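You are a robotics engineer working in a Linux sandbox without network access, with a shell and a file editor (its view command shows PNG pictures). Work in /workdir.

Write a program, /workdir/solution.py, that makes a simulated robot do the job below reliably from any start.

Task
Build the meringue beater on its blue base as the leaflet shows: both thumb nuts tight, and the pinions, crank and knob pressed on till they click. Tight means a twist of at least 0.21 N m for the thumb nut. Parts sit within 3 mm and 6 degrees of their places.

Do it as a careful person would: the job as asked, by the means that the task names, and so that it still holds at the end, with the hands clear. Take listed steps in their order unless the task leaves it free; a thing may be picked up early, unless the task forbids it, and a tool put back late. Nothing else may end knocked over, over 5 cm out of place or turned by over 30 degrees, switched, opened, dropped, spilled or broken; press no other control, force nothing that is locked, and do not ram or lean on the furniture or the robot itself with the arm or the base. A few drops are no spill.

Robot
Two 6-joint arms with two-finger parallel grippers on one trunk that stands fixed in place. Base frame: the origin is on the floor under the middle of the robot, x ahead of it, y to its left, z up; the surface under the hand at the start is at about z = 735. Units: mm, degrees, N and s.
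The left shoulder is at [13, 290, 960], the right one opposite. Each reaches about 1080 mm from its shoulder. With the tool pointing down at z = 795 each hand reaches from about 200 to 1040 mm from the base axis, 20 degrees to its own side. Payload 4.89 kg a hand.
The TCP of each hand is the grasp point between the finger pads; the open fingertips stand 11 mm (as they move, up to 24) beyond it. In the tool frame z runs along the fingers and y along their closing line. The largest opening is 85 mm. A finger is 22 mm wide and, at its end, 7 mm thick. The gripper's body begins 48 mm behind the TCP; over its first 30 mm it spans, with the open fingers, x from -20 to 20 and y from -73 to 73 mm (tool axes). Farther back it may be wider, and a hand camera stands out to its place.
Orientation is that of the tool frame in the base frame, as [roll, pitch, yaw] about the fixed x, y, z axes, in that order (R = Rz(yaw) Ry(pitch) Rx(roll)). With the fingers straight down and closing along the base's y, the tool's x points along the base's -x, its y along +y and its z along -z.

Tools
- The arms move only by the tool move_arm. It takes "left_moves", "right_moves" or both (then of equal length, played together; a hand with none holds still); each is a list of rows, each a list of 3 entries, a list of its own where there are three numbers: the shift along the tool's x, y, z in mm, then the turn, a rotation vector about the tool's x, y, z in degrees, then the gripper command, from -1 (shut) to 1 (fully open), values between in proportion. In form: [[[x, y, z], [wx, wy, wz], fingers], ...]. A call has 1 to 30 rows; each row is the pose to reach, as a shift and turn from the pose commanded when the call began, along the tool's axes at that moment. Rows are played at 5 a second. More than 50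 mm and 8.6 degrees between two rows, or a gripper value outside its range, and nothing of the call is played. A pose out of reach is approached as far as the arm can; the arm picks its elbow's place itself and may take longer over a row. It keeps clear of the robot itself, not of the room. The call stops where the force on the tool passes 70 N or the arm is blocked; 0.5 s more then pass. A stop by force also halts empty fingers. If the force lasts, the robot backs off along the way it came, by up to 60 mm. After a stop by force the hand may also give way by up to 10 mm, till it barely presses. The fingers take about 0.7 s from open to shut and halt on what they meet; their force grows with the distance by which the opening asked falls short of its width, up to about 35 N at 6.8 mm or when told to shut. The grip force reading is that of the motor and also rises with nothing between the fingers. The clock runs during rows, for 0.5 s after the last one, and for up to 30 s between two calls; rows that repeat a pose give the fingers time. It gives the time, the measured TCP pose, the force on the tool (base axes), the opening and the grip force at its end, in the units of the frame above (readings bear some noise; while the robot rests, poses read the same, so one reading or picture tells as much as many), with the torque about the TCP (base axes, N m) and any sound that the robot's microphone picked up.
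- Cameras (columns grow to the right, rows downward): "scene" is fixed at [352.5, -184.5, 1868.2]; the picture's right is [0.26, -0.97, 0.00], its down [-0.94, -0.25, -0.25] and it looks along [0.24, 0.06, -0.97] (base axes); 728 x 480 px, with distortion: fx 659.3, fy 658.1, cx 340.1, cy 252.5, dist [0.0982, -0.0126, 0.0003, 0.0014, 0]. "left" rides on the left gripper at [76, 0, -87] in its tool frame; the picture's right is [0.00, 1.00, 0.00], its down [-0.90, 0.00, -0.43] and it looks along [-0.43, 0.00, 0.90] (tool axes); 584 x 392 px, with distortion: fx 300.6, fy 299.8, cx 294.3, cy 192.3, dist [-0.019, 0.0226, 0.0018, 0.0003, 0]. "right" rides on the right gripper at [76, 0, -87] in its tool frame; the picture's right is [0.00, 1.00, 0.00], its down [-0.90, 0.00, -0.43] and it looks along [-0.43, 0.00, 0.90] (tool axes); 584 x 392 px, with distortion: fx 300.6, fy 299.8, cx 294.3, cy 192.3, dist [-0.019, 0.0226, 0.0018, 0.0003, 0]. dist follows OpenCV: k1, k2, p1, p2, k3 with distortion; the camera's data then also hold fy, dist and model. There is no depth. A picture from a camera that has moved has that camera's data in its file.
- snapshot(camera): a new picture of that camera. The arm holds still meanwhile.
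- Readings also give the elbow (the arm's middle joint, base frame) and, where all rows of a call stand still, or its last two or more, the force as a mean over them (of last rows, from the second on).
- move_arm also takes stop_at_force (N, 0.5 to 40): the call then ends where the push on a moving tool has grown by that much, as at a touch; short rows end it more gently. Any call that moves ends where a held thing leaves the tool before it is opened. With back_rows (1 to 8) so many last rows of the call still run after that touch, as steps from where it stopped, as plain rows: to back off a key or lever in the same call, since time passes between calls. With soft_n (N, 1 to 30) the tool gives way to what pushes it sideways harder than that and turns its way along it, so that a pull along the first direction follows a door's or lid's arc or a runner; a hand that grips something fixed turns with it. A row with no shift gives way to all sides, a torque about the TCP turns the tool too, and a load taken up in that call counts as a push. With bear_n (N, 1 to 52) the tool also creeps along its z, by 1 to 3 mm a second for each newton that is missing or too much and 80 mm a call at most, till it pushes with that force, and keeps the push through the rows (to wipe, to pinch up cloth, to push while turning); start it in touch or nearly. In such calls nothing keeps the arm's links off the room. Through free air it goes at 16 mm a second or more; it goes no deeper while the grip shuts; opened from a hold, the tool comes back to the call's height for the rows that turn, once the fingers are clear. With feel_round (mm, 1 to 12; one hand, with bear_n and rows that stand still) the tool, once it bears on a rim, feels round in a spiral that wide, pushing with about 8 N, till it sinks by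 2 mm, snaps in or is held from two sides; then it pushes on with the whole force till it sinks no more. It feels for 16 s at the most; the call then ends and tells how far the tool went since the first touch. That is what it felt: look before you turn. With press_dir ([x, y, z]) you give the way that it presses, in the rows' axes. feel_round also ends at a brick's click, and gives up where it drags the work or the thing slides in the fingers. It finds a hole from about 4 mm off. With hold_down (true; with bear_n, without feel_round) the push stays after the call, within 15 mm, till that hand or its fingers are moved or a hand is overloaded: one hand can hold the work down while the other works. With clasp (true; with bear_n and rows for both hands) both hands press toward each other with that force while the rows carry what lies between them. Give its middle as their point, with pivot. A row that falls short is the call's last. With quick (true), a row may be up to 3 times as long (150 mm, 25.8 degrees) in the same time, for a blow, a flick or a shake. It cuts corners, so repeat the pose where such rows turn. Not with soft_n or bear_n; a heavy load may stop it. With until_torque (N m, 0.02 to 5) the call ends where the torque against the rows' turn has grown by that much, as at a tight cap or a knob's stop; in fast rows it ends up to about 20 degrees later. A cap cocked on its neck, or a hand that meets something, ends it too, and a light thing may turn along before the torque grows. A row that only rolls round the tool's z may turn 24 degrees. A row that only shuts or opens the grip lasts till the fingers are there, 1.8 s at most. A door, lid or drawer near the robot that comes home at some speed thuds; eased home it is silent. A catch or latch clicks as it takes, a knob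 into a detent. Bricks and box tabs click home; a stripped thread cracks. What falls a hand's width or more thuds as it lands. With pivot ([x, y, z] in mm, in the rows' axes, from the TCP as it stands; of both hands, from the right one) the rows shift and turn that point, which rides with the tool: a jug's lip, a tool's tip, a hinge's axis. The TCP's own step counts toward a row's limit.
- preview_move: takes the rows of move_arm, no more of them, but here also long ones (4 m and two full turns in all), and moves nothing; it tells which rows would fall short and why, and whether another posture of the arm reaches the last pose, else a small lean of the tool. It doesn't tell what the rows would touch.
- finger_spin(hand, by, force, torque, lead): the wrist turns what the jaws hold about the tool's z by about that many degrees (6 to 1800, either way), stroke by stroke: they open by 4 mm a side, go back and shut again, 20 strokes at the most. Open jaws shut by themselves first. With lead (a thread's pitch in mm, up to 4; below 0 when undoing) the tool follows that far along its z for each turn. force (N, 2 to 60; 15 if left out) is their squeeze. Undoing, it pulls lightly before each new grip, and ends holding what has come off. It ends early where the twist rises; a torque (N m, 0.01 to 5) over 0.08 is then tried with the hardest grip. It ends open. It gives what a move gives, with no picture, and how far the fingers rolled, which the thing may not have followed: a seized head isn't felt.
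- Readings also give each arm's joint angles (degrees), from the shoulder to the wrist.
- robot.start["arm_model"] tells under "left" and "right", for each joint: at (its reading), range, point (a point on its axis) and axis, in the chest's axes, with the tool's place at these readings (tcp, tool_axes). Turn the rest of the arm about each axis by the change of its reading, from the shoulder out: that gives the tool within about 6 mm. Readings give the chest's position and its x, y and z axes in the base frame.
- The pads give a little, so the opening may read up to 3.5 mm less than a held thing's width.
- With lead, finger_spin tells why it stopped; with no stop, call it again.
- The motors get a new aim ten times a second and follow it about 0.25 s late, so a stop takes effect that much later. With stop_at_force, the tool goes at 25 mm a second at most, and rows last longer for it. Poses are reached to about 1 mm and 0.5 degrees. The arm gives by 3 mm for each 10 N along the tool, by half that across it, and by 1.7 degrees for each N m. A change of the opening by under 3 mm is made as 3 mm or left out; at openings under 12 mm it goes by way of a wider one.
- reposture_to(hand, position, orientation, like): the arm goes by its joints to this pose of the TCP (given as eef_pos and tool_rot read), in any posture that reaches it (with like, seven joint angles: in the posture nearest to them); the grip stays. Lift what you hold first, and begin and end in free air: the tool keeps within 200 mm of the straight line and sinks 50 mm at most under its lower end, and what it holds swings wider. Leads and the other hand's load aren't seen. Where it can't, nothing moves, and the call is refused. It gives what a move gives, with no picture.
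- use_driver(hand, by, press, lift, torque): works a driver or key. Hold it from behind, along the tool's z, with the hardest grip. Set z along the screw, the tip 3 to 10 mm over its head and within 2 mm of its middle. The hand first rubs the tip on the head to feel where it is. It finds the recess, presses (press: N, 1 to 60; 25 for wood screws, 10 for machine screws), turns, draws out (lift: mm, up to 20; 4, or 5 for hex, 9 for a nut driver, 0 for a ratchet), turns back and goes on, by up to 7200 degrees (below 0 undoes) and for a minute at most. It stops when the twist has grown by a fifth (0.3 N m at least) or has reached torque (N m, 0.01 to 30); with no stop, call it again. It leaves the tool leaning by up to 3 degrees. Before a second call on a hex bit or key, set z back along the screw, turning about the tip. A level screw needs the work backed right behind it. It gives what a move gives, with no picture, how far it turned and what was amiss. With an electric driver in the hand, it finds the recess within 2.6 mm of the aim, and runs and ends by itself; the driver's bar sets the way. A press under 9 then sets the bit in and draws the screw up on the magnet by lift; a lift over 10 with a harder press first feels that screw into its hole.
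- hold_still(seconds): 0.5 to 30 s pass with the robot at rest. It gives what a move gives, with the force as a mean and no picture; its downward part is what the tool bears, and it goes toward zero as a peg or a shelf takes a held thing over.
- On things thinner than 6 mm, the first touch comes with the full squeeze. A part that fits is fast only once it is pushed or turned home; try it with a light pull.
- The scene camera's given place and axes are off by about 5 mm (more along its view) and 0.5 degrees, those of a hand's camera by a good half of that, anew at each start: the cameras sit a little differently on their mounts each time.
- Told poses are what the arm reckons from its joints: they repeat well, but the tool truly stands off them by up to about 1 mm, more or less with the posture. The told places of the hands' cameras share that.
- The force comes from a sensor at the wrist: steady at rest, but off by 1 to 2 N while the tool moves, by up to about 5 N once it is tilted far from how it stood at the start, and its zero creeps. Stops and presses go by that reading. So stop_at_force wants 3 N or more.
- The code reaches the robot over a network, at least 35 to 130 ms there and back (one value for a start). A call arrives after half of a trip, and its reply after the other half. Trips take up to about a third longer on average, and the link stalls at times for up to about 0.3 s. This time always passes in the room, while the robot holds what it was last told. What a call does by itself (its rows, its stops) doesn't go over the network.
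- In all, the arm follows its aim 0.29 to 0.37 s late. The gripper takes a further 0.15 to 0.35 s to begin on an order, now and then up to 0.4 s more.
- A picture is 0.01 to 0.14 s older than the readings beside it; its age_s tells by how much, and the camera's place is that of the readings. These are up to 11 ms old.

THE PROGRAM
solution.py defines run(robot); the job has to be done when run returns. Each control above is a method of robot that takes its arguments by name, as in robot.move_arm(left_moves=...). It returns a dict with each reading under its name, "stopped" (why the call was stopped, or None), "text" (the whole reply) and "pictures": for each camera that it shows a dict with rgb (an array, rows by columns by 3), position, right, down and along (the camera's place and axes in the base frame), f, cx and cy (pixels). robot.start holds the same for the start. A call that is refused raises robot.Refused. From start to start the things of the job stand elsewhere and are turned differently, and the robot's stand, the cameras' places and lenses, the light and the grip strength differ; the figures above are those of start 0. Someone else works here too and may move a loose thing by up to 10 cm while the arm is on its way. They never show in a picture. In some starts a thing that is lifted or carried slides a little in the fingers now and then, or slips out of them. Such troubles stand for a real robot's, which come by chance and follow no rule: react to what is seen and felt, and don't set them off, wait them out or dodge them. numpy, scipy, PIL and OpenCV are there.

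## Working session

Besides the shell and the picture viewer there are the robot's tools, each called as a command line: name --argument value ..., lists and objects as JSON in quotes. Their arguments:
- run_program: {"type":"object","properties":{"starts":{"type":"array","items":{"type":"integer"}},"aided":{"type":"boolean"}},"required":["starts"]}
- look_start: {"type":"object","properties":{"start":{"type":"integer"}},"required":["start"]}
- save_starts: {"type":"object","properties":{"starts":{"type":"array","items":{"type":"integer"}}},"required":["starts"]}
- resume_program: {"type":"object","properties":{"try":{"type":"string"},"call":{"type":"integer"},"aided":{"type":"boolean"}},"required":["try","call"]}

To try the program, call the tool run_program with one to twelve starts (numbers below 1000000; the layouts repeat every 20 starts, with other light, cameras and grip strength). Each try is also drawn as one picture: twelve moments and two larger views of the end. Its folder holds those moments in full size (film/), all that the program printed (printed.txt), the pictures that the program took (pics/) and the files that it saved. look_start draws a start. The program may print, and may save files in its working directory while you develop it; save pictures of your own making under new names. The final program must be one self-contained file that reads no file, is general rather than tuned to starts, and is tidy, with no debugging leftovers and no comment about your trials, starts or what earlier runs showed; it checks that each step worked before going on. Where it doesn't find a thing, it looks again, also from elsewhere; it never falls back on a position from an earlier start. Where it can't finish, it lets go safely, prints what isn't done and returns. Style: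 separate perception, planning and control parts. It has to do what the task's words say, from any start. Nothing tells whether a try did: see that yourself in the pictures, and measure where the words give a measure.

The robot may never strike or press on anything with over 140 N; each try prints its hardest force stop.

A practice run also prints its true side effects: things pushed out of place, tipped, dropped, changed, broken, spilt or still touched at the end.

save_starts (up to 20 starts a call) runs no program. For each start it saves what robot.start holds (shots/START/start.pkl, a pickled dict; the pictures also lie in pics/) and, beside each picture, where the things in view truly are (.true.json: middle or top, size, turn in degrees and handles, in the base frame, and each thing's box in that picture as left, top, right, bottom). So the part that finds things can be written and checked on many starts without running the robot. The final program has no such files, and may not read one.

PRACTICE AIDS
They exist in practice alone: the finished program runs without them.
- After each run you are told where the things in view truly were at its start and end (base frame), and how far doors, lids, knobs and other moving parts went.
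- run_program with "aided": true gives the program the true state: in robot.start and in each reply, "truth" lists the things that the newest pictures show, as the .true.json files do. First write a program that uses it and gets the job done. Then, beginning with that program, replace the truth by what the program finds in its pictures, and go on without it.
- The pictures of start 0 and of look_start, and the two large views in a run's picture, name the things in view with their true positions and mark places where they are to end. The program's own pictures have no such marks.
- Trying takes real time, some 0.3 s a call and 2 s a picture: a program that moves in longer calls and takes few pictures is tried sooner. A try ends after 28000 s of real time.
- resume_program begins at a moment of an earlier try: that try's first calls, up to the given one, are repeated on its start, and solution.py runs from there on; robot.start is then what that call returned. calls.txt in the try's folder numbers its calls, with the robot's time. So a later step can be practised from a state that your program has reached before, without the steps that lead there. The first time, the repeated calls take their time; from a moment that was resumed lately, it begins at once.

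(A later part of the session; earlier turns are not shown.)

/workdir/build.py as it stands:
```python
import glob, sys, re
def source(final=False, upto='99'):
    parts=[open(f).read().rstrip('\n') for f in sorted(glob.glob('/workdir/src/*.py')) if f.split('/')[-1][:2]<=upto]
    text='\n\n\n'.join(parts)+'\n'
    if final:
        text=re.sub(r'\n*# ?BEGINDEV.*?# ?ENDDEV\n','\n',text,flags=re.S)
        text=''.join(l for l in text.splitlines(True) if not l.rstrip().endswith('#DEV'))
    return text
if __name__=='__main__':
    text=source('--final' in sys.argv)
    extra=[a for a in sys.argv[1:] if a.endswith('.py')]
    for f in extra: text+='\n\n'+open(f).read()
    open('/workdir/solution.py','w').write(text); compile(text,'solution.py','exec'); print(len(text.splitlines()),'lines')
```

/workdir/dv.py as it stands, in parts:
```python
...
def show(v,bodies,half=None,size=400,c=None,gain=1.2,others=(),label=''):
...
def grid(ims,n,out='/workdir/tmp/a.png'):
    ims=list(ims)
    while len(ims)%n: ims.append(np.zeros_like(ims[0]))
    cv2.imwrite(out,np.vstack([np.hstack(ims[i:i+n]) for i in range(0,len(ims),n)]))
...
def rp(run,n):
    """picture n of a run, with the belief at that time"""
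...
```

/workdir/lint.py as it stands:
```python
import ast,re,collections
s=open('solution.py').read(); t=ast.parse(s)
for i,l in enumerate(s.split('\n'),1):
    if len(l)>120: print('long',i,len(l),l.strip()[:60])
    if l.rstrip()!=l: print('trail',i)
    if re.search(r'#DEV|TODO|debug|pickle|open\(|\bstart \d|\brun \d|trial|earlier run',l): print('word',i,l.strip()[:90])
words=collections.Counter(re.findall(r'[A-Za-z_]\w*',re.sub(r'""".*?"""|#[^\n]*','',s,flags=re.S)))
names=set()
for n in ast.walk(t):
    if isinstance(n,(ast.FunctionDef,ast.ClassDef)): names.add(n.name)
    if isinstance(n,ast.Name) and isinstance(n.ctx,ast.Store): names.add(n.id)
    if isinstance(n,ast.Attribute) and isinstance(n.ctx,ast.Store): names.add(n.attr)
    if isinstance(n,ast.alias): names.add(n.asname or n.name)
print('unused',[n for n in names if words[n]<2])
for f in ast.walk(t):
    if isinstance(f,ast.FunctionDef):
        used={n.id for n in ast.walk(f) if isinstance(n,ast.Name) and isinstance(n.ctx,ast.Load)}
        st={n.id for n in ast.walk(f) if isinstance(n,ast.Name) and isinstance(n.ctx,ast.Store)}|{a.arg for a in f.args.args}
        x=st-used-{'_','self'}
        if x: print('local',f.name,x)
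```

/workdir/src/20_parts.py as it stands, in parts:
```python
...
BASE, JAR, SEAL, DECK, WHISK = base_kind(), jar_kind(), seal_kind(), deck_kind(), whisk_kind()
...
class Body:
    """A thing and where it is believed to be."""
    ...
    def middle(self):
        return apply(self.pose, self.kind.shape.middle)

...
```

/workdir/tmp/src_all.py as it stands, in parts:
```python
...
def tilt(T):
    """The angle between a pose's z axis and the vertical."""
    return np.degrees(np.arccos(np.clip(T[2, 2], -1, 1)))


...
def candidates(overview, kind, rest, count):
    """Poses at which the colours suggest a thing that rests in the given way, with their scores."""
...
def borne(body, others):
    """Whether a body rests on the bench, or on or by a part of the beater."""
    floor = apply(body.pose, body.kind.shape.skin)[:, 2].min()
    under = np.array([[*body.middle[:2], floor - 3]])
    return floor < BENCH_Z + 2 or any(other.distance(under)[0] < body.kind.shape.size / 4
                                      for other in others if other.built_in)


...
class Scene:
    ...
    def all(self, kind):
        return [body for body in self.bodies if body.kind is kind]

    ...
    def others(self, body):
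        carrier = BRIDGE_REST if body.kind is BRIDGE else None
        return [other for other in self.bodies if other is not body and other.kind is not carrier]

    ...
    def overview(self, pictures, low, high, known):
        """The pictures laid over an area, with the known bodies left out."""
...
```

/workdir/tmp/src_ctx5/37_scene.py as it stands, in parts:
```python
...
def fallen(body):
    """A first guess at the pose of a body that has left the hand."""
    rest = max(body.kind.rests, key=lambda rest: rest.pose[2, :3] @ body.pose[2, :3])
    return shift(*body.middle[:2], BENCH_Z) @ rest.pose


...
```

```bash
cd /workdir && cat src/37_scene.py src/30_vision.py
```

```text
# ----------------------------------------------------------------------------
# Perception, part 4: keeping track of where everything is
# ----------------------------------------------------------------------------

SEARCH_ORDER = (LEAFLET, BASE, DECK, RACK, SEAL, GEAR, BRIDGE, JAR, NUT, PINION, WHISK, CRANK, BLOCK, KNOB)
MOVED_BY = 110.0            # someone may move a thing this far


class Scene:
    """What is believed about the bench and the things on it."""

    def __init__(self):
        self.bench = Bench(*WHOLE_AREA)
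        self.bodies = []
        self.built = {}             # the body that fills each step so far
        self.beater_lost = False
        self.floor = BENCH_Z        # the height that the arms stay above
        self.shunned = []           # tool poses at which something has just gone wrong
        self.fallen = set()         # the kinds of which a part has fallen
        self.bridge = None          # as last known, even while it is lost
        self.bridge_overturned = False

    def all(self, kind):
        return [body for body in self.bodies if body.kind is kind]

    def lacks(self, kind):
        return len(self.all(kind)) < kind.count

    def others(self, body):
        carrier = BRIDGE_REST if body.kind is BRIDGE else None
        return [other for other in self.bodies if other is not body and other.kind is not carrier]

    @property
    def base(self):
        return self.all(BASE)[0]

    @property
    def beater(self):
        return [self.base, *self.built.values()]

    def unknown_height(self):
        """The height of the tallest thing that has not been found."""
        return max([kind.shape.bounds[1][2] for kind in (BASE, JAR, WHISK, RACK) if self.lacks(kind)] + [0])

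    def put(self, body, T):
        """Notes that a body has been seen on the bench at T."""
        if body.kind is BRIDGE:
            self.follow_bridge(body, T)
        body.pose, body.built_in = T, body.kind is BASE
        if body not in self.bodies:
            self.bodies.append(body)

    def follow_bridge(self, body, T):
        """Keeps track of the rest under the bridge, and of the face that is up. The faces look alike,
        but so long a part hardly swings round in a fall: where it seems to have, it has rolled over."""
        if BRIDGE in self.fallen:
            self.bridge_overturned ^= bool(T[:3, 0] @ self.bridge.pose[:3, 0] < 0)
        elif T[2, 3] > BENCH_Z + 10:
            self.bodies = [other for other in self.bodies if other.kind is not BRIDGE_REST]
            self.bodies.append(Body(BRIDGE_REST, T @ shift(z=-16)))
        self.bridge = body

    def surer_than(self, kind):
        """The bodies that cannot be a lacking thing of this kind, mistaken for a less distinct part."""
        later = () if kind in self.fallen else SEARCH_ORDER[SEARCH_ORDER.index(kind) + 1:]
        return [body for body in self.bodies if not (body.loose and body.kind in later)]

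    def discover(self, body, T):
        """Notes a new body at T, and forgets what it has been mistaken for."""
        self.put(body, T)
        surer = self.surer_than(body.kind)
        self.bodies = [other for other in self.bodies if other in surer or not overlaps(other, [body])]

    def drop(self, body):
        """Notes that a body has fallen, with a first guess at its pose."""
        rest = max(body.kind.rests, key=lambda rest: rest.pose[2, :3] @ body.pose[2, :3])
        self.fallen.add(body.kind)
        self.put(body, shift(*body.middle[:2], BENCH_Z) @ turn(z=heading(body.pose)) @ rest.pose)

    def forget(self, body):
        if body.loose:
            self.bodies.remove(body)

    def build_in(self, step, body):
        body.built_in, self.built[step.name] = True, body

    def take_out(self, step):
        self.built.pop(step.name).built_in = False

    def move_beater(self, motion):
        for body in self.beater:
            body.pose = motion @ body.pose

    def seat(self, step):
        """The pose that a step's part has in the beater as it stands."""
        T = self.base.pose @ shift(*step.seat)
        if step.host:
            T[:2, 3] = apply(self.built[step.host].pose, np.subtract(step.seat, STEP_NAMED[step.host].seat))[:2]
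        return T

    def overview(self, pictures, low, high, known):
        """The pictures laid over an area, with the known bodies left out."""
        low = np.clip(low, self.bench.low, self.bench.high - MOVED_BY)
        overview = Overview(pictures, low, np.clip(high, low + MOVED_BY, self.bench.high))
        if not self.lacks(LEAFLET):
            overview.confine(self.bench)
        for body in known:
            overview.hide(body)
        return overview

    def detect(self, overview, kind, others):
        return (detect_fallen if kind in self.fallen else detect)(overview, kind, others)


def find_near(scene, body, pictures, others):
    """The pose at which the pictures show a body on the bench near its last place, or None."""
    for reach in body.kind.shape.size / 2 + np.array([MOVED_BY, 30]):
        overview = scene.overview(pictures, body.middle[:2] - reach, body.middle[:2] + reach, others)
        for score, T in scene.detect(overview, body.kind, others):
            if score >= body.kind.leniency * body.kind.sure and not overlaps(Body(body.kind, T), others):
                return T
    return None


def refit_loose(scene, body, picture, earlier):
    """The small motion that brings a loose body onto a new picture, or None if it is not there."""
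    kind, others = body.kind, scene.others(body)
    motion = fit([body], [picture] + earlier, resting_freedom(kind, body.pose), others)
    T = motion @ body.pose
    T = fit([Body(kind, T)], [picture], np.array([0.5, 0.5, 0.5, 0.1, 0.1, 0.5]), others, (3, 2, 1.5)) @ T
    return motion if support(kind, T, [picture], others) > support(kind, body.pose, earlier, others) / 2 else None


def track_beater(scene, pictures, enough=0.3):
    """Fits the beater to the pictures. Returns whether enough of its edges show that it is there."""
    base = scene.base
    scene.move_beater(shift(*base.pose[:2, 3], BENCH_Z) @ turn(z=heading(base.pose)) @ inverse(base.pose))
    loose = [body for body in scene.bodies if body not in scene.beater]
    firm = [body for body in scene.beater if body.kind in (BASE, DECK, BRIDGE)]
    rest = [body for body in scene.bodies if body not in firm]
    motion = fit(firm, pictures, np.array([2, 2, 0.6, 0.05, 0.05, 1.5]), rest, reaches=(6, 4, 3, 2, 1.5, 1.5))
    moved = [Body(body.kind, motion @ body.pose) for body in scene.beater]
    backing = max(support(body.kind, body.pose, pictures, [b for b in moved if b is not body] + loose)
                  for body in moved if body.kind in (BASE, DECK, BRIDGE, NUT))
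    if backing >= enough:
        scene.move_beater(motion)
    return backing >= enough


def find_beater(scene, pictures):
    """Finds the beater anew after it has been moved. Returns whether that worked."""
    base = scene.base
    loose = [body for body in scene.bodies if body not in scene.beater]
    reach = MOVED_BY + base.kind.shape.size / 2
    overview = scene.overview(pictures, base.middle[:2] - reach, base.middle[:2] + reach, loose)
    for _, T in detect(overview, BASE, loose)[:3]:
        turned = heading(T) - heading(base.pose)
        motion = T @ turn(z=wrap(turned, 180) - turned) @ inverse(base.pose)
        scene.move_beater(motion)
        if track_beater(scene, pictures, 0.4):
            return True
        scene.move_beater(inverse(motion))
    return False


def refit_built(scene, body, pictures, freedom):
    """The pose that the pictures give for a part in the beater."""
    others, T = scene.others(body), body.pose
    centre = apply(T, (0, 0, 118 if body.kind is WHISK else body.kind.shape.middle[2]))
    if body.kind.round and body.kind.rests[0].period:
        T = search(body.kind, T, pictures, others, 1.5, np.arange(0, body.kind.rests[0].period, 3))[0]
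    return fit([Body(body.kind, T)], pictures, freedom, others, centre=centre) @ T


def refit_host(scene, step, pictures):
    """Fits the part on which a step's part is centred, taking it to stand level on its own seat."""
    body = scene.built[step.host]
    body.pose = shift(*body.pose[:2, 3], scene.seat(STEP_NAMED[step.host])[2, 3]) @ turn(z=heading(body.pose))
    if body.kind is CRANK and len(pictures) > 1:
        body.pose = search(CRANK, body.pose, pictures, scene.others(body), 1.5, spins=np.arange(0, 360, 3))[0]
    body.pose = refit_built(scene, body, pictures, np.array([1, 1, 0.3, 0.3, 0.3, 6 if body.kind is CRANK else 0.5]))


def find_seat(scene, step, pictures):
    """Brings the beater, and in it the place for a step's part, up to date. Returns whether it is there."""
    before = scene.seat(step)
    if not track_beater(scene, pictures):
        return False
    if step.host and step.name not in scene.built:
        refit_host(scene, step, pictures)
    change, sight = (scene.seat(step) - before)[:3, 3], unit(before[:3, 3] - pictures[0].eye)
    if len(pictures) == 1 and sight[2] > -0.7 and norm(change) < 4:     # one flat view tells little about distance
        scene.move_beater(shift(*(-(change @ sight) * sight)))
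    return True


def shows_built(scene, step, pictures):
    """Whether the pictures show a step's part on the beater. Where they do, its pose is brought up to date."""
    body = scene.built[step.name]
    before, body.pose = body.pose, refit_built(scene, body, pictures, np.array([1, 1, 2, 1, 1, 2]))
    others = scene.others(body)
    if min(support(body.kind, body.pose, pictures, others), colour_share(body.kind, body.pose, pictures, others)) > 0.2:
        return True
    body.pose = before
    return False


def sits_well(scene, step, slack):
    """Whether a step's part is in its place, at most `slack` too high."""
    T = scene.built[step.name].pose
    x, y, z = (T - scene.seat(step))[:3, 3]
    return np.hypot(x, y) < 4 and -4.5 < z < slack and tilt(T) < 6


def seen_in_hand(picture, kind, held, grip_point):
    """The pose in the tool frame of a held part. It changes only where the picture clearly shows
    that the part has slid or swung between the pads."""
    T, across = picture.tool @ held, picture.tool[:3, 1]
    centre, down = apply(T, grip_point), -unit(UP - across * across[2])
    slides = np.array([a * down + b * np.cross(down, across) for a in np.arange(-3, 10.1, 0.5) for b in range(-5, 6)])
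    far = [shift(*(way * down)) @ T for way in (12, 18)]
    swung = [about(centre, turn(*(angle * across))) @ T for angle in (-20, -14, -9, -5, 5, 9, 14, 20)]
    options = [(support(kind, T, [picture]) + 0.08, T)]
    for poses, play, doubt in (([T], (0.05, 0.01), 0), (far, (1.0, 0.5), 0.08), (swung, (0.05, 1.5), 0.15)):
        guesses = []
        for guess in poses:
            scores = edge_scores(picture, kind, guess, (), slides, 0.8, 300)[0] - 0.01 * norm(slides)
            guesses.append((scores.max(), shift(*slides[scores.argmax()]) @ guess))
        guess = max(guesses, key=lambda option: option[0])[1]
        fitted = fit([Body(kind, guess)], [picture], np.array([0.8, 0.2, 0.8, *play, 0.05]),
                     reaches=(3, 2, 1.5, 1.5), axes=picture.tool[:3, :3], centre=centre) @ guess
        if apply(inverse(picture.tool) @ fitted, kind.shape.skin)[:, 2].min() < fingertip(picture.opening):
            options.append((support(kind, fitted, [picture]) - doubt, fitted))
    return inverse(picture.tool) @ max(options, key=lambda option: option[0])[1]
# ----------------------------------------------------------------------------
# Perception, part 1: fitting the edges of a known shape to pictures
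# ----------------------------------------------------------------------------

NOMINAL_MOUNT = shift(76, 0, -87) @ turn(-19.97, -20.0, 88.41)
RAY_STEPS = np.r_[np.arange(0.9, 10, 0.9), np.arange(10, 50, 2.5), np.arange(50, 230, 5)]


def in_sight(eye, points, bodies):
    """Which points have no opaque body between them and the eye."""
    seen, sight = np.ones(len(points), bool), unit(eye - points)
    for body in bodies:
        if body.kind is JAR:
            continue
        offset = body.middle - points
        along = np.maximum((offset * sight).sum(1), 0)
        near = seen & (norm(offset - sight * along[:, None]) < body.kind.shape.size / 2)
        if near.any():
            rays = points[near, None] + sight[near, None] * RAY_STEPS[:, None]
            seen[near] = body.distance(rays.reshape(-1, 3), 1.0).reshape(near.sum(), -1).min(1) > -0.3
    return seen


class Picture:
    """A picture from a hand's camera, with the camera's true pose."""

    def __init__(self, data, tool, mount, opening):
        self.data, self.tool, self.camera, self.opening = data, tool, tool @ mount, opening
        rgb = data['rgb'].astype(np.float32)
        self.height, self.width = rgb.shape[:2]
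        self.image = cv2.GaussianBlur(rgb, (0, 0), 0.7) * np.float32(110 / max(np.median(rgb[:220]), 20))

    @property
    def eye(self):
        return self.camera[:3, 3]

    def project(self, points):
        local = (points - self.eye) @ self.camera[:3, :3]
        depth = np.maximum(local[..., 2], 1.0)
        x, y = np.clip(local[..., 0] / depth, -2, 2), np.clip(local[..., 1] / depth, -2, 2)
        k1, k2, p1, p2, k3 = self.data['dist']
        r = x * x + y * y
        scale = 1 + r * (k1 + r * (k2 + r * k3))
        return np.stack([self.data['cx'] + self.data['f'] * (x * scale + 2 * p1 * x * y + p2 * (r + 2 * x * x)),
                         self.data['cy'] + self.data['fy'] * (y * scale + p1 * (r + 2 * y * y) + 2 * p2 * x * y)], -1)

    def contains(self, pixels, margin=3):
        return ((pixels >= margin) & (pixels <= (self.width - 1 - margin, self.height - 1 - margin))).all(-1)

    def sample(self, layer, pixels, how=cv2.INTER_LINEAR):
        pixels = np.asarray(pixels, np.float32)
        return cv2.remap(layer, pixels[..., 0], pixels[..., 1], how, borderMode=cv2.BORDER_REPLICATE)

    @cached_property
    def unmasked(self):
        """1 at the pixels that the fingers leave free, 0 elsewhere."""
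        mask = np.ones((self.height, self.width), np.float32)
        for corners in finger_blocks(self.opening):
            outline = cv2.convexHull(self.project(apply(self.tool, corners)).astype(np.float32))
            cv2.fillConvexPoly(mask, np.round(outline).astype(np.int32), 0)
        return cv2.erode(mask, np.ones((5, 5), np.uint8))

    def visible(self, points, bodies):
        """Which points lie in the picture and behind neither the fingers nor the given bodies."""
        pixels = self.project(points)
        seen = self.contains(pixels) & (self.sample(self.unmasked, pixels[None])[0] > 0.5)
        seen[seen] = in_sight(self.eye, points[seen], bodies)
        return seen

    @cached_property
    def ridges(self):
        """Thin bright lines, as on the jar."""
        bright = self.image[..., 1:].mean(2)
        return bright - cv2.morphologyEx(bright, cv2.MORPH_OPEN, np.ones((7, 7), np.uint8))

    @cached_property
    def directions(self):
        """At each pixel, the doubled direction of an edge there, as a vector of length below one."""
        gx, gy = (cv2.Sobel(self.image, cv2.CV_32F, *order) / 8 for order in ((1, 0), (0, 1)))
        xx, yy, xy = (cv2.GaussianBlur((a * b).sum(2), (0, 0), 0.7) for a, b in ((gx, gx), (gy, gy), (gx, gy)))
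        return np.dstack([xx - yy, 2 * xy]) / (xx + yy + 30)[..., None]

    def normals(self, points, tangents):
        pixels = self.project(points)
        along = unit(self.project(points + 0.1 * tangents) - pixels)
        return pixels, along[:, ::-1] * (1, -1)

    def find_edges(self, pixels, normals, reach, ridge=False):
        """How far along each normal the best edge lies, and a weight for it."""
        offsets = np.arange(-reach - 1, reach + 1.01, 0.25)
        line = pixels[:, None] + normals[:, None] * offsets[:, None]
        side = normals[:, None, ::-1] * (0.7, -0.7)
        layer = self.ridges if ridge else self.image
        profile = sum(self.sample(layer, line + k * side, cv2.INTER_CUBIC) for k in (-1, 0, 1)) / 3
        strength = profile[:, 2:-2] if ridge else norm(profile[:, 4:] - profile[:, :-4])
        offsets = offsets[3:-3]
        before, here, after = strength[:, :-2], strength[:, 1:-1], strength[:, 2:]
        merit = np.where((here >= before) & (here > after), np.minimum(here, 25 + here / 4), 0)
        merit = merit * np.exp(-(offsets / reach) ** 2)
        rows, best = np.arange(len(pixels)), merit.argmax(1)
        a, b, c = before[rows, best], here[rows, best], after[rows, best]
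        offset = offsets[best] + 0.125 * (a - c) / np.minimum(a - 2 * b + c, -1e-6)
        return np.clip(offset, -reach, reach), (merit[rows, best] > 4) * np.minimum(b / 20, 1)


def outline_in(picture, kind, T, others=(), limit=600):
    """Those edge points of a thing at T that the picture shows, and their directions, in its own frame."""
    points, tangents = kind.shape.edges(apply(inverse(T), picture.eye))
    keep = np.unique(np.linspace(0, len(points) - 1, min(len(points), limit)).astype(int))
    points, tangents = points[keep], tangents[keep]
    seen = picture.visible(apply(T, points), [Body(kind, T)] + list(others))
    return points[seen], tangents[seen]


def edge_rows(picture, points, tangents, centre, reach, ridge=False):
    """Least-squares rows: how a shift and a turn about `centre` would move points onto their edges."""
    pixels, normals = picture.normals(points, tangents)
    offset, weight = picture.find_edges(pixels, normals, reach, ridge)
    slope = np.stack([((picture.project(points + 0.05 * axis) - pixels) * normals).sum(1) / 0.05
                      for axis in np.eye(3)], 1)
    return np.c_[slope, np.radians(np.cross(points - centre, slope))], offset, weight


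def robust_step(rows, offset, weight, reach, stiffness, pull):
    """The step that best meets the edges, outliers aside, against a prior that pulls back."""
    step = np.zeros(6)
    for width in (reach, reach / 2, reach / 3):
        w = weight / (1 + ((offset - rows @ step) / width) ** 2) ** 2 / 0.7 ** 2
        step = np.linalg.solve(rows.T @ (rows * w[:, None]) + stiffness, rows.T @ (w * offset) + stiffness @ pull)
    return step


def fit(bodies, pictures, freedom, others=(), reaches=(4, 3, 2, 1.5, 1.5), axes=np.eye(3), centre=None):
    """The motion that best lays the bodies, as one rigid group, on the pictures' edges.

    freedom: how far they may be off, as three shifts and three turns along `axes`."""
    frame = np.kron(np.eye(2), axes)
    stiffness = frame @ np.diag(1 / np.maximum(freedom, 1e-3) ** 2) @ frame.T
    centre = bodies[0].middle if centre is None else centre
    motion, outlines = pose(), []
    for index, reach in enumerate(reaches):
        if index % 2 == 0:
            moved = [Body(b.kind, motion @ b.pose) for b in bodies]
            outlines = [(picture, body, *outline_in(picture, body.kind, now.pose,
                                                    [b for b in moved if b is not now] + list(others)))
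                        for picture in pictures for body, now in zip(bodies, moved)]
        here = apply(motion, centre)
        found = [edge_rows(picture, apply(motion @ body.pose, points), tangents @ (motion @ body.pose)[:3, :3].T,
                           here, reach, body.kind is JAR)
                 for picture, body, points, tangents in outlines if len(points)]
        if not found:
            break
        pull = -np.r_[here - centre, rotation_vector(motion)]
        step = robust_step(*(np.concatenate(column) for column in zip(*found)), reach, stiffness, pull)
        motion = shift(*step[:3]) @ about(here, turn(*step[3:])) @ motion
    return motion


def agreement(directions, normals):
    """How well each row of sampled edge directions agrees with the expected normals."""
    nx, ny = normals.T
    return (directions[..., 0] * (nx * nx - ny * ny) + directions[..., 1] * 2 * nx * ny).mean(1)


def edge_scores(picture, kind, T, others=(), shifts=np.zeros((1, 3)), blur=0.0, limit=600):
    """How well the picture's edges bear out the thing at each shift from T, and from how many points."""
    points, tangents = outline_in(picture, kind, T, others, limit)
    if len(points) < 8:
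        return np.zeros(len(shifts)), 0
    points = apply(T, points)
    pixels, normals = picture.normals(points, tangents @ T[:3, :3].T)
    slopes = np.stack([picture.project(points + axis) - pixels for axis in np.eye(3)])
    pixels = pixels + np.tensordot(shifts, slopes, 1)
    layer = picture.ridges if kind is JAR else picture.directions
    values = picture.sample(cv2.GaussianBlur(layer, (0, 0), blur) if blur else layer, pixels)
    if kind is JAR:
        return (values / (values + 10)).mean(1), len(points)
    return agreement(values, normals), len(points)


def support(kind, T, pictures, others=()):
    """How well the pictures bear out the thing at T: about 0 where it is not, up to 1."""
    found = [edge_scores(picture, kind, T, others) for picture in pictures]
    return sum(score[0] * count for score, count in found) / (sum(count for _, count in found) + 10)


def search(kind, T, pictures, others, radius, turns=(0,), spins=(0,), step=1.5, keep=1):
    """The best poses, by the pictures' edges, among level shifts and turns of T and spins about its own axis."""
    grid = np.arange(-int(radius / step), int(radius / step) + 1) * step
    shifts = np.array([(x, y, 0) for x in grid for y in grid if np.hypot(x, y) <= radius + 1e-6])
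    results = []
    for angle, spin in product(turns, spins):
        turned = about(apply(T, kind.shape.middle), turn(z=angle)) @ T @ turn(z=spin)
        found = [edge_scores(picture, kind, turned, others, shifts, 0.8, 260) for picture in pictures]
        scores = sum(score * count for score, count in found) / (sum(count for _, count in found) + 10)
        results.append((scores.max(), shift(*shifts[scores.argmax()]) @ turned))
    return [T for _, T in sorted(results, key=lambda result: -result[0])[:keep]]


def pad_edges():
    """Points and directions of the edges of the fully open finger pads, in the tool frame."""
    segments = [((11, 43.96, -24), (11, 43.96, 6)), ((11, 49.04, -24), (11, 49.04, 0)),
                ((-11, 42.56, -22), (-11, 42.56, 5)), ((-6, 42.56, 10.93), (6, 42.56, 10.93)),
                ((11, 44.6, 7.28), (11, 48.4, 7.28)), ((11, 44.6, -26.59), (11, 48.4, -26.59))]
    points, tangents = [], []
    for segment, count in zip(segments, (16, 14, 16, 10, 8, 8)):
        for side in (1, -1):
            a, b = np.array(segment) * (1, side, 1)
            points.append(np.linspace(a, b, count))
            tangents.append(np.tile(unit(b - a), (count, 1)))
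    return np.vstack(points), np.vstack(tangents)


def find_mount(shots):
    """The camera's true pose on its hand, from how the open finger pads show in its pictures,
    and the share of the pads' edges that bear it out."""
    data = dict(shots[0], rgb=np.mean([shot['rgb'] for shot in shots], axis=0))
    picture = Picture(data, pose(), NOMINAL_MOUNT, FULL_OPENING)
    points, tangents = pad_edges()
    offsets = np.array(list(product(np.arange(-10, 10.1, 0.8), repeat=3)))
    scores = agreement(picture.sample(cv2.GaussianBlur(picture.directions, (0, 0), 1.5),
                                      picture.project(points - offsets[:, None])), picture.normals(points, tangents)[1])
    stiffness = np.diag(1 / np.array([4, 4, 4, 0.3, 0.3, 0.3]) ** 2)
    results = []
    for offset in offsets[np.argsort(-scores)[:60:5]]:
        picture.camera = shift(*offset) @ NOMINAL_MOUNT
        for reach in (5, 4, 3, 2, 1.5, 1.5, 1.5):
            rows, miss, weight = edge_rows(picture, points, tangents, picture.eye, reach)
            pull = np.r_[picture.eye - NOMINAL_MOUNT[:3, 3], rotation_vector(picture.camera @ inverse(NOMINAL_MOUNT))]
            step = robust_step(rows, miss, 4 * weight, reach, stiffness, pull)
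            picture.camera = shift(*-step[:3]) @ about(picture.eye, turn(*-step[3:])) @ picture.camera
        results.append((picture.camera, float((weight * (np.abs(miss) < 0.4)).mean())))
    return max(results, key=lambda result: result[1])
```

```bash
cd /workdir && cat src/60_job.py | head -c 29900
```

```text
# ----------------------------------------------------------------------------
# The job: look, take, set in, check
# ----------------------------------------------------------------------------

SURVEY_X, SURVEY_Y, SURVEY_Z = (350, 610, 840), 230, 1060
ATTEMPTS = 14
PROBES = [(0, 0), (1.6, 0), (-1.6, 0), (0, 1.4), (0, -1.4), (3.2, 0), (-3.2, 0)]    # along the view, and across it
LONGEST_SLIDE = 28.0        # a part hangs at most this much lower in the fingers than believed
ARM_GIVE = 4.0              # a pulling hand lags this far behind its aim


class Job:
    def __init__(self, robot):
        self.robot, self.scene = robot, Scene()
        self.hands = [Hand(robot, 'left', 1), Hand(robot, 'right', -1)]
        self.arms = [hand.arm for hand in self.hands]
        self.goal = pose()      # of the latest way that a hand set out on
        self.surveys = 0
        self.finished = []      # the steps whose part has clicked or come tight
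        self.done = []

    # -- getting about --

    def hand_of(self, move):
        return self.hands[self.arms.index(move.arm)]

    def router(self, hand):
        return Router(self.scene, hand.arm, hand.width, hand.load, hand.held)

    def travel(self, hand, goal, opening):
        self.goal = goal
        if opening < hand.opening:
            hand.set_jaws(opening)
        rows = self.router(hand).rows(hand.tool, goal)
        if rows is None:
            raise Trouble(f'the {hand.name} hand has no free way')
        hand.follow(rows)
        hand.set_jaws(opening)

    def park(self, hand):
        home = shift(310, 450 * hand.arm.side, 1080) @ turn(y=180)
        if hand.off(home) > 10:
            self.travel(hand, home, FULL_OPENING)

    def go(self, hand, goal, opening):
        """Brings a hand to a pose, once the other one is out of its way."""
        for other in self.hands:
            if other is not hand:
                self.park(other)
        self.travel(hand, goal, opening)

    def back_off(self, hand):
        """Draws the open hand back along its fingers."""
        away = hand.arm.backed_off(hand.tool)
        hand.play(hand.rows_to(hand.arm.nearest(hand.tool @ shift(z=-STRAIGHT)), 5))
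        hand.move(away, 12)

    # -- looking --

    def look(self, body, distance, hand=None, count=1):
        """Pictures of a body from about that distance, from different sides."""
        marks = apply(body.pose, body.kind.shape.skin[::len(body.kind.shape.skin) // 30 + 1])
        ignore = self.scene.beater if body.kind is BASE else [body]
        options = [(cost + 6 * (hand not in (None, each)), each, tool) for each in self.hands
                   for cost, tool in viewpoints(self.scene, each.arm, body.middle, distance, marks, ignore)]
        pictures = []
        for _, each, tool in sorted(options, key=lambda option: option[0]):
            eye = (tool @ each.mount)[:3, 3]
            if len(pictures) < count and all(norm(eye - picture.eye) > 0.4 * distance for picture in pictures):
                if Router(self.scene, each.arm, FULL_OPENING).rows(each.tool, tool):
                    self.go(each, tool, FULL_OPENING)
                    pictures.append(each.shoot())
                    hand = each
        if not pictures:
            raise Trouble(f'no camera gets a view of the {body.kind.name}')
        return pictures

    def locate(self, body, hand=None):
        """Looks closely at a body on the bench, and round about if it has gone. Returns the pictures."""
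        if body.kind is BASE:
            return self.find_beater(hand)
        near = 130 + 0.55 * body.kind.shape.size
        for distance in (near, 300, near):
            pictures = self.look(body, distance, hand, count=2)
            T, before = find_near(self.scene, body, pictures, self.scene.others(body)), body.middle
            if T is not None:
                self.scene.put(body, T)
                if distance == near and norm(body.middle - before) < 40:
                    return pictures
            elif distance != near:
                break
        self.scene.forget(body)
        raise Trouble(f'the {body.kind.name} is not where it was')

    def bench_pictures(self):
        """Pictures of the whole bench from above, with the hands turned differently each time."""
        roll, pictures = (0, 60, -60)[self.surveys % 3], []
        self.surveys += 1
        for hand in self.hands:
            shots = []
            for x in SURVEY_X:
                tool = shift(x, SURVEY_Y * hand.arm.side, SURVEY_Z) @ turn(z=roll * hand.arm.side) @ turn(y=180)
                self.go(hand, hand.arm.nearest(tool), FULL_OPENING)
                shots.append(hand.shoot())
            pictures += hand.calibrate(shots)
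        return pictures

    def pick_out(self, kind, pictures):
        """Adds to the scene the lacking things of a kind that the pictures show; doubtful ones after a closer look."""
        scene, looked_at = self.scene, []
        known = scene.surer_than(kind)
        for score, T in scene.detect(scene.overview(pictures, *WHOLE_AREA, known), kind, known):
            body, known = Body(kind, T), scene.surer_than(kind)
            if scene.lacks(kind) and score >= 0.6 * kind.sure and not overlaps(body, known + looked_at):
                if score < kind.sure and len(looked_at) < 3:
                    looked_at.append(body)
                    T = None
                    with suppress(Trouble):
                        T = find_near(scene, body, self.look(body, 230, count=2), known)
                elif score < kind.sure:
                    break
                if T is not None:
                    scene.discover(body, T)

    def survey(self):
        """Looks for everything that is lacking."""
        scene = self.scene
        try:
            scene.floor = BENCH_Z + scene.unknown_height()
            pictures = self.bench_pictures()
            if scene.lacks(LEAFLET):
                scene.bench = find_bench(Overview(pictures, *WHOLE_AREA))
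            for kind in filter(scene.lacks, SEARCH_ORDER):
                scene.floor = BENCH_Z + scene.unknown_height()
                self.pick_out(kind, pictures)
        finally:
            scene.floor = BENCH_Z
        return pictures

    def find_beater(self, hand=None):
        """Finds the beater after it has been moved."""
        pictures = self.look(self.scene.base, 330, hand, count=2)
        if not (find_beater(self.scene, pictures) or track_beater(self.scene, pictures)):
            raise Trouble('the beater is not where it was')
        return pictures

    def sight(self, hand, step=None):
        """Checks, from where the hand is, how its load and the beater stand."""
        picture, scene = hand.shoot(), self.scene
        if hand.load:
            hand.held = seen_in_hand(picture, hand.load.kind, hand.held, hand.grip.point)
            hand.load.pose = hand.tool @ hand.held
            if norm(rotation_vector(inverse(hand.grip.held) @ hand.held)) > 12:
                hand.grip = replace(hand.grip, held=hand.held)
                raise Trouble(f'the {hand.load.kind.name} has swung in the fingers')
        if step and not find_seat(scene, step, [picture]):
            scene.beater_lost = True
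            raise Trouble('the beater is not where it was')

    def inspect_seat(self, hand, step):
        """Looks at the place for a step's part from above."""
        body = self.scene.built.get(step.host, self.scene.base)
        if not find_seat(self.scene, step, self.look(body, 150 + 0.55 * body.kind.shape.size, hand, count=2)):
            self.find_beater(hand)

    # -- handling --

    def grasp(self, hand, move):
        """Finds the body of a planned move precisely and shuts the hand on it."""
        scene, body, grip = self.scene, move.body, move.grip
        pictures = self.locate(body, hand)
        pick = stance(scene, hand.arm, body, Spot(body.pose), grip)[1]
        if pick is None or body.loose and not lifts_freely(scene, body):
            raise Trouble(f'the {body.kind.name} cannot be taken that way')
        self.go(hand, hand.arm.backed_off(pick), grip.opening)
        motion = refit_loose(scene, body, hand.shoot(), pictures)
        if motion is None:
            raise Trouble(f'the {body.kind.name} has moved')
        body.pose, pick = motion @ body.pose, motion @ pick
        self.close_in(hand, pick, grip)
        hand.take(body, grip.spun(inverse(pick) @ body.pose))

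    def close_in(self, hand, tool, grip):
        """Brings the open fingers round a part, feeling its way."""
        hand.grip = grip
        if hand.feel(tool @ shift(z=-STRAIGHT), 5) > 3 or hand.feel(tool, 3) > 2.5:
            raise Trouble('the fingers met something on their way in')

    def carry(self, move, step=None):
        """Takes a part and sets it down on the bench or into the beater."""
        hand = self.hand_of(move)
        if move.spot.seat and move.grip.lean > 20:
            self.inspect_seat(hand, step)
        self.grasp(hand, move)
        hand.move(self.router(hand).lift_off(hand.tool), 4)
        if move.spot.seat:
            self.set_in(hand, step, self.hover_over_seat(hand, step))
        elif move.body.kind is BRIDGE and move.spot.settled is not None:
            self.hover(hand, move.spot, 45)
            self.leave(hand)
            self.locate(move.body, hand)
        else:
            self.set_down(hand, move.spot)

    def drag(self, move):
        """Slides a part along the bench under the shut fingertips."""
        hand, body = self.hand_of(move), move.body
        self.go(hand, hand.arm.backed_off(move.pick), 0)
        hand.feel(move.pick @ shift(z=-10), 5)
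        hand.feel(move.pick @ shift(z=6), 1.5)
        hand.slide((move.spot.pose - body.pose)[:3, 3])
        self.back_off(hand)
        self.scene.put(body, move.spot.pose)
        self.locate(body, hand)

    def hover(self, hand, spot, height):
        """Brings the load over a spot. Returns the turn about its axis with which it goes there."""
        tool = stance(self.scene, hand.arm, hand.load, spot, hand.grip)[1]
        if tool is None:
            raise Trouble(f'the {hand.load.kind.name} cannot be set down that way')
        aim = tool @ hand.grip.held
        self.go(hand, hand.arm.nearest(shift(z=height) @ aim @ inverse(hand.held)), 0)
        return inverse(spot.pose) @ aim

    def hover_over_seat(self, hand, step):
        """The same for the load's seat, with a look at both."""
        spot = Spot(self.scene.seat(step), step.rise, seat=True)
        spin = self.hover(hand, spot, max(step.rise + 22, 205 - step.seat[2]))
        self.sight(hand, step)
        return spin

    def set_down(self, hand, spot):
        body = hand.load
        aim = spot.pose @ self.hover(hand, spot, 45)
        self.sight(hand)
        hand.feel(shift(z=8) @ aim @ inverse(hand.held), 5)
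        hand.feel(shift(z=-3) @ aim @ inverse(hand.held), 1.5, 4)
        if body.pose[2, 3] > aim[2, 3] + LONGEST_SLIDE:
            raise Trouble('something lies where the part was to be set down')
        hand.let_go()
        self.scene.put(body, aim if spot.settled is None else spot.settled)
        self.back_off(hand)

    def leave(self, hand):
        """Lowers the load as it hangs, till it touches or the arm has no more room, and lets go of it."""
        body = hand.load
        hand.play(self.router(hand).sinking_rows(hand.tool), stop_at_force=4)
        hand.let_go()
        self.scene.drop(body)
        self.back_off(hand)

    def set_in(self, hand, step, spin):
        """Lowers the held part onto its seat and lets go of it."""
        body = hand.load
        try:
            if not any(self.lower(hand, step, spin, probe) for probe in (PROBES if step.probe else [(0, 0)] * 3)):
                raise Trouble(f'the {step.name} does not go in')
        except Slip:
            body.pose = self.scene.seat(step) @ spin
        hand.let_go()
        self.scene.build_in(step, body)
        self.back_off(hand)

    def lower(self, hand, step, spin, probe):
        """One go at sinking the held part from just above the beater. Returns whether it sank."""
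        ahead = unit((hand.tool @ hand.mount)[:3, 2] * (1, 1, 0))
        offset = probe[0] * ahead + probe[1] * np.cross(UP, ahead)

        def tool(height):
            return shift(*(offset + height * UP)) @ self.scene.seat(step) @ spin @ inverse(hand.held)

        def height():
            return (hand.load.pose - self.scene.seat(step))[2, 3]

        def push_home():
            if step.push and height() < step.slack + 6:
                hand.sink(step.push)

        hand.feel(tool(step.rise), 5)
        self.sight(hand, step)
        hand.feel(tool(step.rise - 3))
        hand.feel(tool(-4), 2 if step.rise < 70 else 4, 4 if step.probe else TOUCH)
        if height() > step.slack:
            hand.sink(6 if step.probe else 10)
        push_home()
        if height() > step.slack and not step.probe:
            hand.bear(10, feel_round=3)
            push_home()
        if height() <= step.slack and not (step.probe and height() < -3):
            return True
        hand.feel(shift(z=step.rise - height()) @ hand.tool, 3, 15)
        return False

    def reach_for(self, step, choice):
        """Brings a hand to just above a part on the beater. Returns the hand, its pose on the part, and the grip."""
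        body = self.scene.built[step.name]
        move = plan_hold(self.scene, self.arms, step, choice)
        if move is None:
            self.bring_within_reach()
            raise Trouble(f'no hand reaches the {step.name}')
        hand, before = self.hand_of(move), body.pose
        self.go(hand, hand.arm.backed_off(move.pick), move.grip.opening)
        self.sight(hand, step)
        return hand, shift(*(body.pose - before)[:3, 3]) @ move.pick, move.grip

    def set_in_anew(self, step):
        """Takes a part that has stuck on its way down, and lowers it again."""
        hand, tool, grip = self.reach_for(step, step.kind.grips)
        body = self.scene.built[step.name]
        self.close_in(hand, tool, grip)
        hand.take(body, grip.spun(inverse(tool) @ body.pose))
        self.scene.take_out(step)
        self.set_in(hand, step, turn(z=heading(body.pose) - heading(self.scene.base.pose) if body.kind.round else 0))
        return hand

    def check_seated(self, hand, step, slack):
        """Looks whether a step's part sits in its place, at most `slack` too high. Raises if it has gone."""
        scene, body = self.scene, self.scene.built[step.name]
        if shows_built(scene, step, [hand.shoot()]) and sits_well(scene, step, slack):
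            return True
        pictures = self.look(body, 150 + 0.55 * body.kind.shape.size, hand, count=2)
        if not track_beater(scene, pictures):
            pictures = self.find_beater(hand)
        if not shows_built(scene, step, pictures):
            scene.take_out(step)
            scene.drop(body)
            self.finished = [other for other in self.finished if other is not step]
            raise Trouble(f'the {step.name} is not on the beater')
        return sits_well(scene, step, slack)

    def touch(self, step, grip):
        """Sets the fingertips on a step's part. Returns the hand."""
        hand, tool, _ = self.reach_for(step, [grip])
        home = shift(z=(self.scene.seat(step) - self.scene.built[step.name].pose)[2, 3]) @ tool
        hand.feel(tool @ shift(z=-10), 5)
        hand.feel(home @ shift(z=6), 1.5)
        if not -4 < (hand.tool - home)[2, 3] < step.slack + 4:
            raise Trouble(f'the fingertips missed the {step.name}')
        return hand

    def bed_in(self, step):
        """Pushes a snug part down, harder and from another side each time that it stays high."""
        for force in BEDDING_FORCES:
            hand = self.touch(step, step.bed)
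            self.scene.shunned.append(self.goal)
            hand.sink(force)
            self.back_off(hand)
            if self.check_seated(hand, step, 1.5):
                break

    def press(self, step):
        hand = self.touch(step, step.press)
        hand.press_home()
        self.back_off(hand)
        if not any(each.clicked for each in self.hands):
            raise Trouble(f'the {step.name} did not click')
        return hand

    def screw(self, step):
        hand, tool, grip = self.reach_for(step, [step.screw])
        self.close_in(hand, tool, grip)
        tight = any(hand.spin(720) for _ in range(6))
        body = self.scene.built[step.name]
        body.pose = shift(z=(hand.tool - tool)[2, 3]) @ body.pose
        self.back_off(hand)
        if not tight:
            raise Trouble(f'the {step.name} did not come tight')
        return hand

    def square_crank(self):
        """Turns the crank back along the bridge, as the leaflet has it, if it has swung off."""
        scene, step = self.scene, STEP_NAMED['crank']
        self.inspect_seat(None, STEP_NAMED['knob'])
        angle = wrap(heading(scene.built[step.name].pose) - heading(scene.base.pose))
        if abs(angle) > 2.5:
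            hand, tool, grip = self.reach_for(step, [grip for grip in CRANK.grips if tilt(grip.held) > 179])
            self.close_in(hand, tool, grip)
            hand.twist(angle)
            self.back_off(hand)
            self.inspect_seat(hand, STEP_NAMED['knob'])

    # -- the steps --

    def take_stock(self):
        """Finds all things, and which side of the base is its front."""
        pictures = self.survey()
        if any(self.scene.lacks(kind) for kind in SEARCH_ORDER):
            pictures += self.survey()
        if self.scene.lacks(BASE):
            raise Trouble('the base is not to be found')
        base = self.scene.base
        evidence = front_evidence(base, pictures, self.scene.others(base))
        if abs(evidence) < 0.2:
            evidence += front_evidence(base, self.look(base, 240, count=3), self.scene.others(base))
        if evidence < 0:
            base.pose = base.pose @ turn(z=180)

    def bring_within_reach(self):
        """Draws the base nearer where the hands could not press or screw on it."""
        scene = self.scene
        goal = tow_goal(scene, self.arms)
        for _ in range(5):
            move = out_of_reach(self.arms, scene.base.pose) > 1 and (
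                plan_tow(scene, self.arms, goal) or plan_tow(scene, self.arms, tow_goal(scene, self.arms)))
            if not move:
                break
            hand, way = self.hand_of(move), (move.spot.pose - scene.base.pose)[:3, 3]
            self.grasp(hand, move)
            hand.feel(shift(*(way + ARM_GIVE * unit(way))) @ hand.tool, 2, 35)
            hand.let_go()
            self.back_off(hand)
            self.find_beater(hand)

    def make_room(self):
        """Moves the parts that the growing beater would hem in."""
        for body in hemmed_in(self.scene, self.arms):
            move = move_aside(self.scene, self.arms, body)
            if move:
                self.carry(move)

    def bring(self, step):
        """Brings a step's part to its seat, by way of the bench where need be. Returns the hand that did."""
        scene, looked = self.scene, False
        for _ in range(8):
            move = plan_step(scene, self.arms, step)
            if move and move.grip is step.kind.drag:
                self.drag(move)
            elif move:
                self.carry(move, step)
                if move.spot.seat:
                    return self.hand_of(move)
            elif looked:
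                break
            elif scene.lacks(step.kind):
                self.survey()
            else:
                self.locate(next(body for body in scene.all(step.kind) if body.loose))
            looked = not move
        raise Trouble(f'the {step.kind.name} cannot be found or taken')

    def fit_part(self, step):
        """Does one step of the leaflet, or what is left of it."""
        hand = self.hands[0] if step.name in self.scene.built else self.bring(step)
        if not self.check_seated(hand, step, step.slack + 1.5):
            if step in self.finished or not self.check_seated(self.set_in_anew(step), step, step.slack + 2.5):
                raise Trouble(f'the {step.name} does not sit in its place')
        if step.bed:
            self.bed_in(step)
        if step.press or step.screw:
            hand = self.press(step) if step.press else self.screw(step)
            self.finished.append(step)
            if not self.check_seated(hand, step, 5.5 if step.press else 3.5):
                raise Trouble(f'the {step.name} is not down on its seat')

    def put_away(self, hand):
        """Sets the held part down on a free place of the bench, squarely if it can."""
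        scene, body = self.scene, hand.load
        hand.feel(hand.arm.nearest(shift(z=25) @ hand.tool), 4, 15)
        move = cheapest(Move(cost + spot.risk, body, hand.arm, hand.grip, tool, spot) for spot in bench_spots(scene, body)
                        for cost, tool in [stance(scene, hand.arm, body, spot, hand.grip)])
        if move:
            return self.set_down(hand, move.spot)
        router = self.router(hand)
        for place in free_places(scene, body):
            goal = shift(*(place - body.middle)[:2], CARRY_HEIGHT - router.underside(hand.tool[None])[0]) @ hand.tool
            if router.rows(hand.tool, goal):
                self.go(hand, goal, 0)
                return self.leave(hand)
        raise Trouble('there is no free place on the bench')

    def recover(self):
        """Leaves both hands empty and clear of things, and finds what has been lost."""
        scene = self.scene
        for hand in self.hands:
            body = hand.load
            if body and body.loose and hand.holds(hand.grip):
                self.put_away(hand)
            elif body:
                hand.let_go()
                if body.loose:
                    scene.drop(body)
            if min(gaps(scene, hand.arm, hand.tool[None], hand.width, leeway=5))[0] < 15:
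                hand.set_jaws(max(hand.grip.opening if hand.grip else 0, hand.opening))
                self.back_off(hand)
            if body and body.loose:
                self.locate(body, hand)
        if scene.beater_lost:
            self.find_beater()
            scene.beater_lost = False

    def persist(self, action, *arguments):
        """Tries an action again and again, tidying up after each trouble and shunning what led to it."""
        self.scene.shunned.clear()
        for attempt in range(ATTEMPTS):
            try:
                if attempt:
                    self.recover()
                return action(*arguments)
            except Exception as trouble:
                reason = str(trouble) if isinstance(trouble, Trouble) else repr(trouble)
                print(f'Trouble: {reason}.')
                self.scene.shunned.append(self.goal)
        raise Trouble(reason)

    def build(self):
        self.persist(self.take_stock)
        self.persist(self.bring_within_reach)
        with suppress(Trouble):
            self.persist(self.make_room)
        for step in STEPS:
            for hand in self.hands:
                hand.clicked = False
            self.persist(self.fit_part, step)
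            self.done.append(step)
            if step.kind is CRANK:
                with suppress(Trouble):
                    self.persist(self.square_crank)

    def stand_clear(self):
        """Leaves both hands empty and out of the way. A part that finds no better place is set straight down."""
        with suppress(Trouble):
            self.persist(self.recover)
        for hand in self.hands:
            with suppress(Trouble):
                if hand.load:
                    self.leave(hand)
                self.persist(self.park, hand)


def run(robot):
    job = Job(robot)
    try:
        job.build()
    except Trouble as trouble:
        print(f'Gave up: {trouble}.')
    job.stand_clear()
    missing = [step.name for step in STEPS if step not in job.done]
    print(f'Not done: {", ".join(missing)}.' if missing else 'The beater is built.')
```

```bash
cd /workdir && python3 build.py --final && python3 lint.py; cat > b4.py <<'E'
from dv import *
ims=[]
for ns in ((39,40),(41,42),(49,50)):
    V=[rp('040_start310',n) for n in ns]; sc=rp('040_start310',39).scene; sc.fallen.add(WHISK)
    b=[b for b in sc.all(WHISK) if b.loose][0]; others=sc.others(b)
    print([t for t in V[0].truth if 'whisk' in t['name'] and 'rack' not in t['name']])
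    ov=sc.overview(V,b.middle[:2]-180,b.middle[:2]+180,others)
    rough=[(score, Body(WHISK, T), rest) for rest in WHISK.landings for score, T in candidates(ov, WHISK, rest, 4)]
    for s,bb,rest in sorted(rough,key=lambda x:-x[0])[:8]: print(round(s,2),bb.middle.round(),round(tilt(bb.pose)),rest.level,borne(bb,others))
    for v in V: ims.append(show(v,[],110,400,(665,-80,880)))
grid(ims,3)
E
python3 b4.py | head -c 6000
```

```text
2663 lines
long 2584 122 move = cheapest(Move(cost + spot.risk, body, hand.arm, hand.
unused ['__call__']
[{'name': 'beater whisk', 'centre': [675.0, -92.0, 881.0], 'size': [40.0, 40.0, 140.0], 'yaw': 30.0, 'tilt': 100, 'foot_top_z': [846.0, 916.0]}, {'name': 'beater whisk', 'centre': [643.0, -37.0, 829.0], 'size': [40.0, 40.0, 140.0], 'yaw': 130.0, 'tilt': 0, 'foot_top_z': [759.0, 899.0]}]
0.8 [640. -36. 820.] 0 131.8 True
0.63 [636. -38. 805.] 0 117 True
0.62 [ 638. -202.  805.] 0 117 True
0.55 [ 718. -112.  820.] 0 131.8 True
0.53 [ 640. -194.  820.] 0 131.8 True
0.44 [ 720. -118.  805.] 0 117 True
0.42 [ 776. -164.  758.] 93 24 True
0.41 [ 774. -170.  752.] 87 20 True
[{'name': 'beater whisk', 'centre': [675.0, -92.0, 881.0], 'size': [40.0, 40.0, 140.0], 'yaw': 30.0, 'tilt': 100, 'foot_top_z': [846.0, 916.0]}, {'name': 'beater whisk', 'centre': [643.0, -37.0, 829.0], 'size': [40.0, 40.0, 140.0], 'yaw': 130.0, 'tilt': 0, 'foot_top_z': [759.0, 899.0]}]
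0.81 [640. -36. 820.] 0 131.8 True
0.64 [636. -38. 805.] 0 117 True
0.59 [ 642. -214.  805.] 0 117 True
0.59 [ 640. -202.  820.] 0 131.8 False
0.57 [ 718. -112.  820.] 0 131.8 True
0.47 [ 720. -118.  805.] 0 117 True
0.4 [ 636. -234.  882.] 100 144.5 False
0.37 [ 638. -194.  805.] 0 117 True
[{'name': 'beater whisk', 'centre': [675.0, -92.0, 881.0], 'size': [40.0, 40.0, 140.0], 'yaw': 30.0, 'tilt': 100, 'foot_top_z': [846.0, 916.0]}, {'name': 'beater whisk', 'centre': [643.0, -37.0, 829.0], 'size': [40.0, 40.0, 140.0], 'yaw': 130.0, 'tilt': 0, 'foot_top_z': [759.0, 899.0]}]
0.82 [642. -34. 820.] 0 131.8 True
0.6 [646. -30. 805.] 0 117 True
0.59 [ 722. -112.  820.] 0 131.8 True
0.54 [ 724. -112.  805.] 0 117 True
0.48 [720. -80. 752.] 87 20 True
0.48 [720. -76. 758.] 93 24 True
0.48 [ 756. -152.  758.] 93 24 True
0.47 [796. -84. 758.] 93 24 True
```

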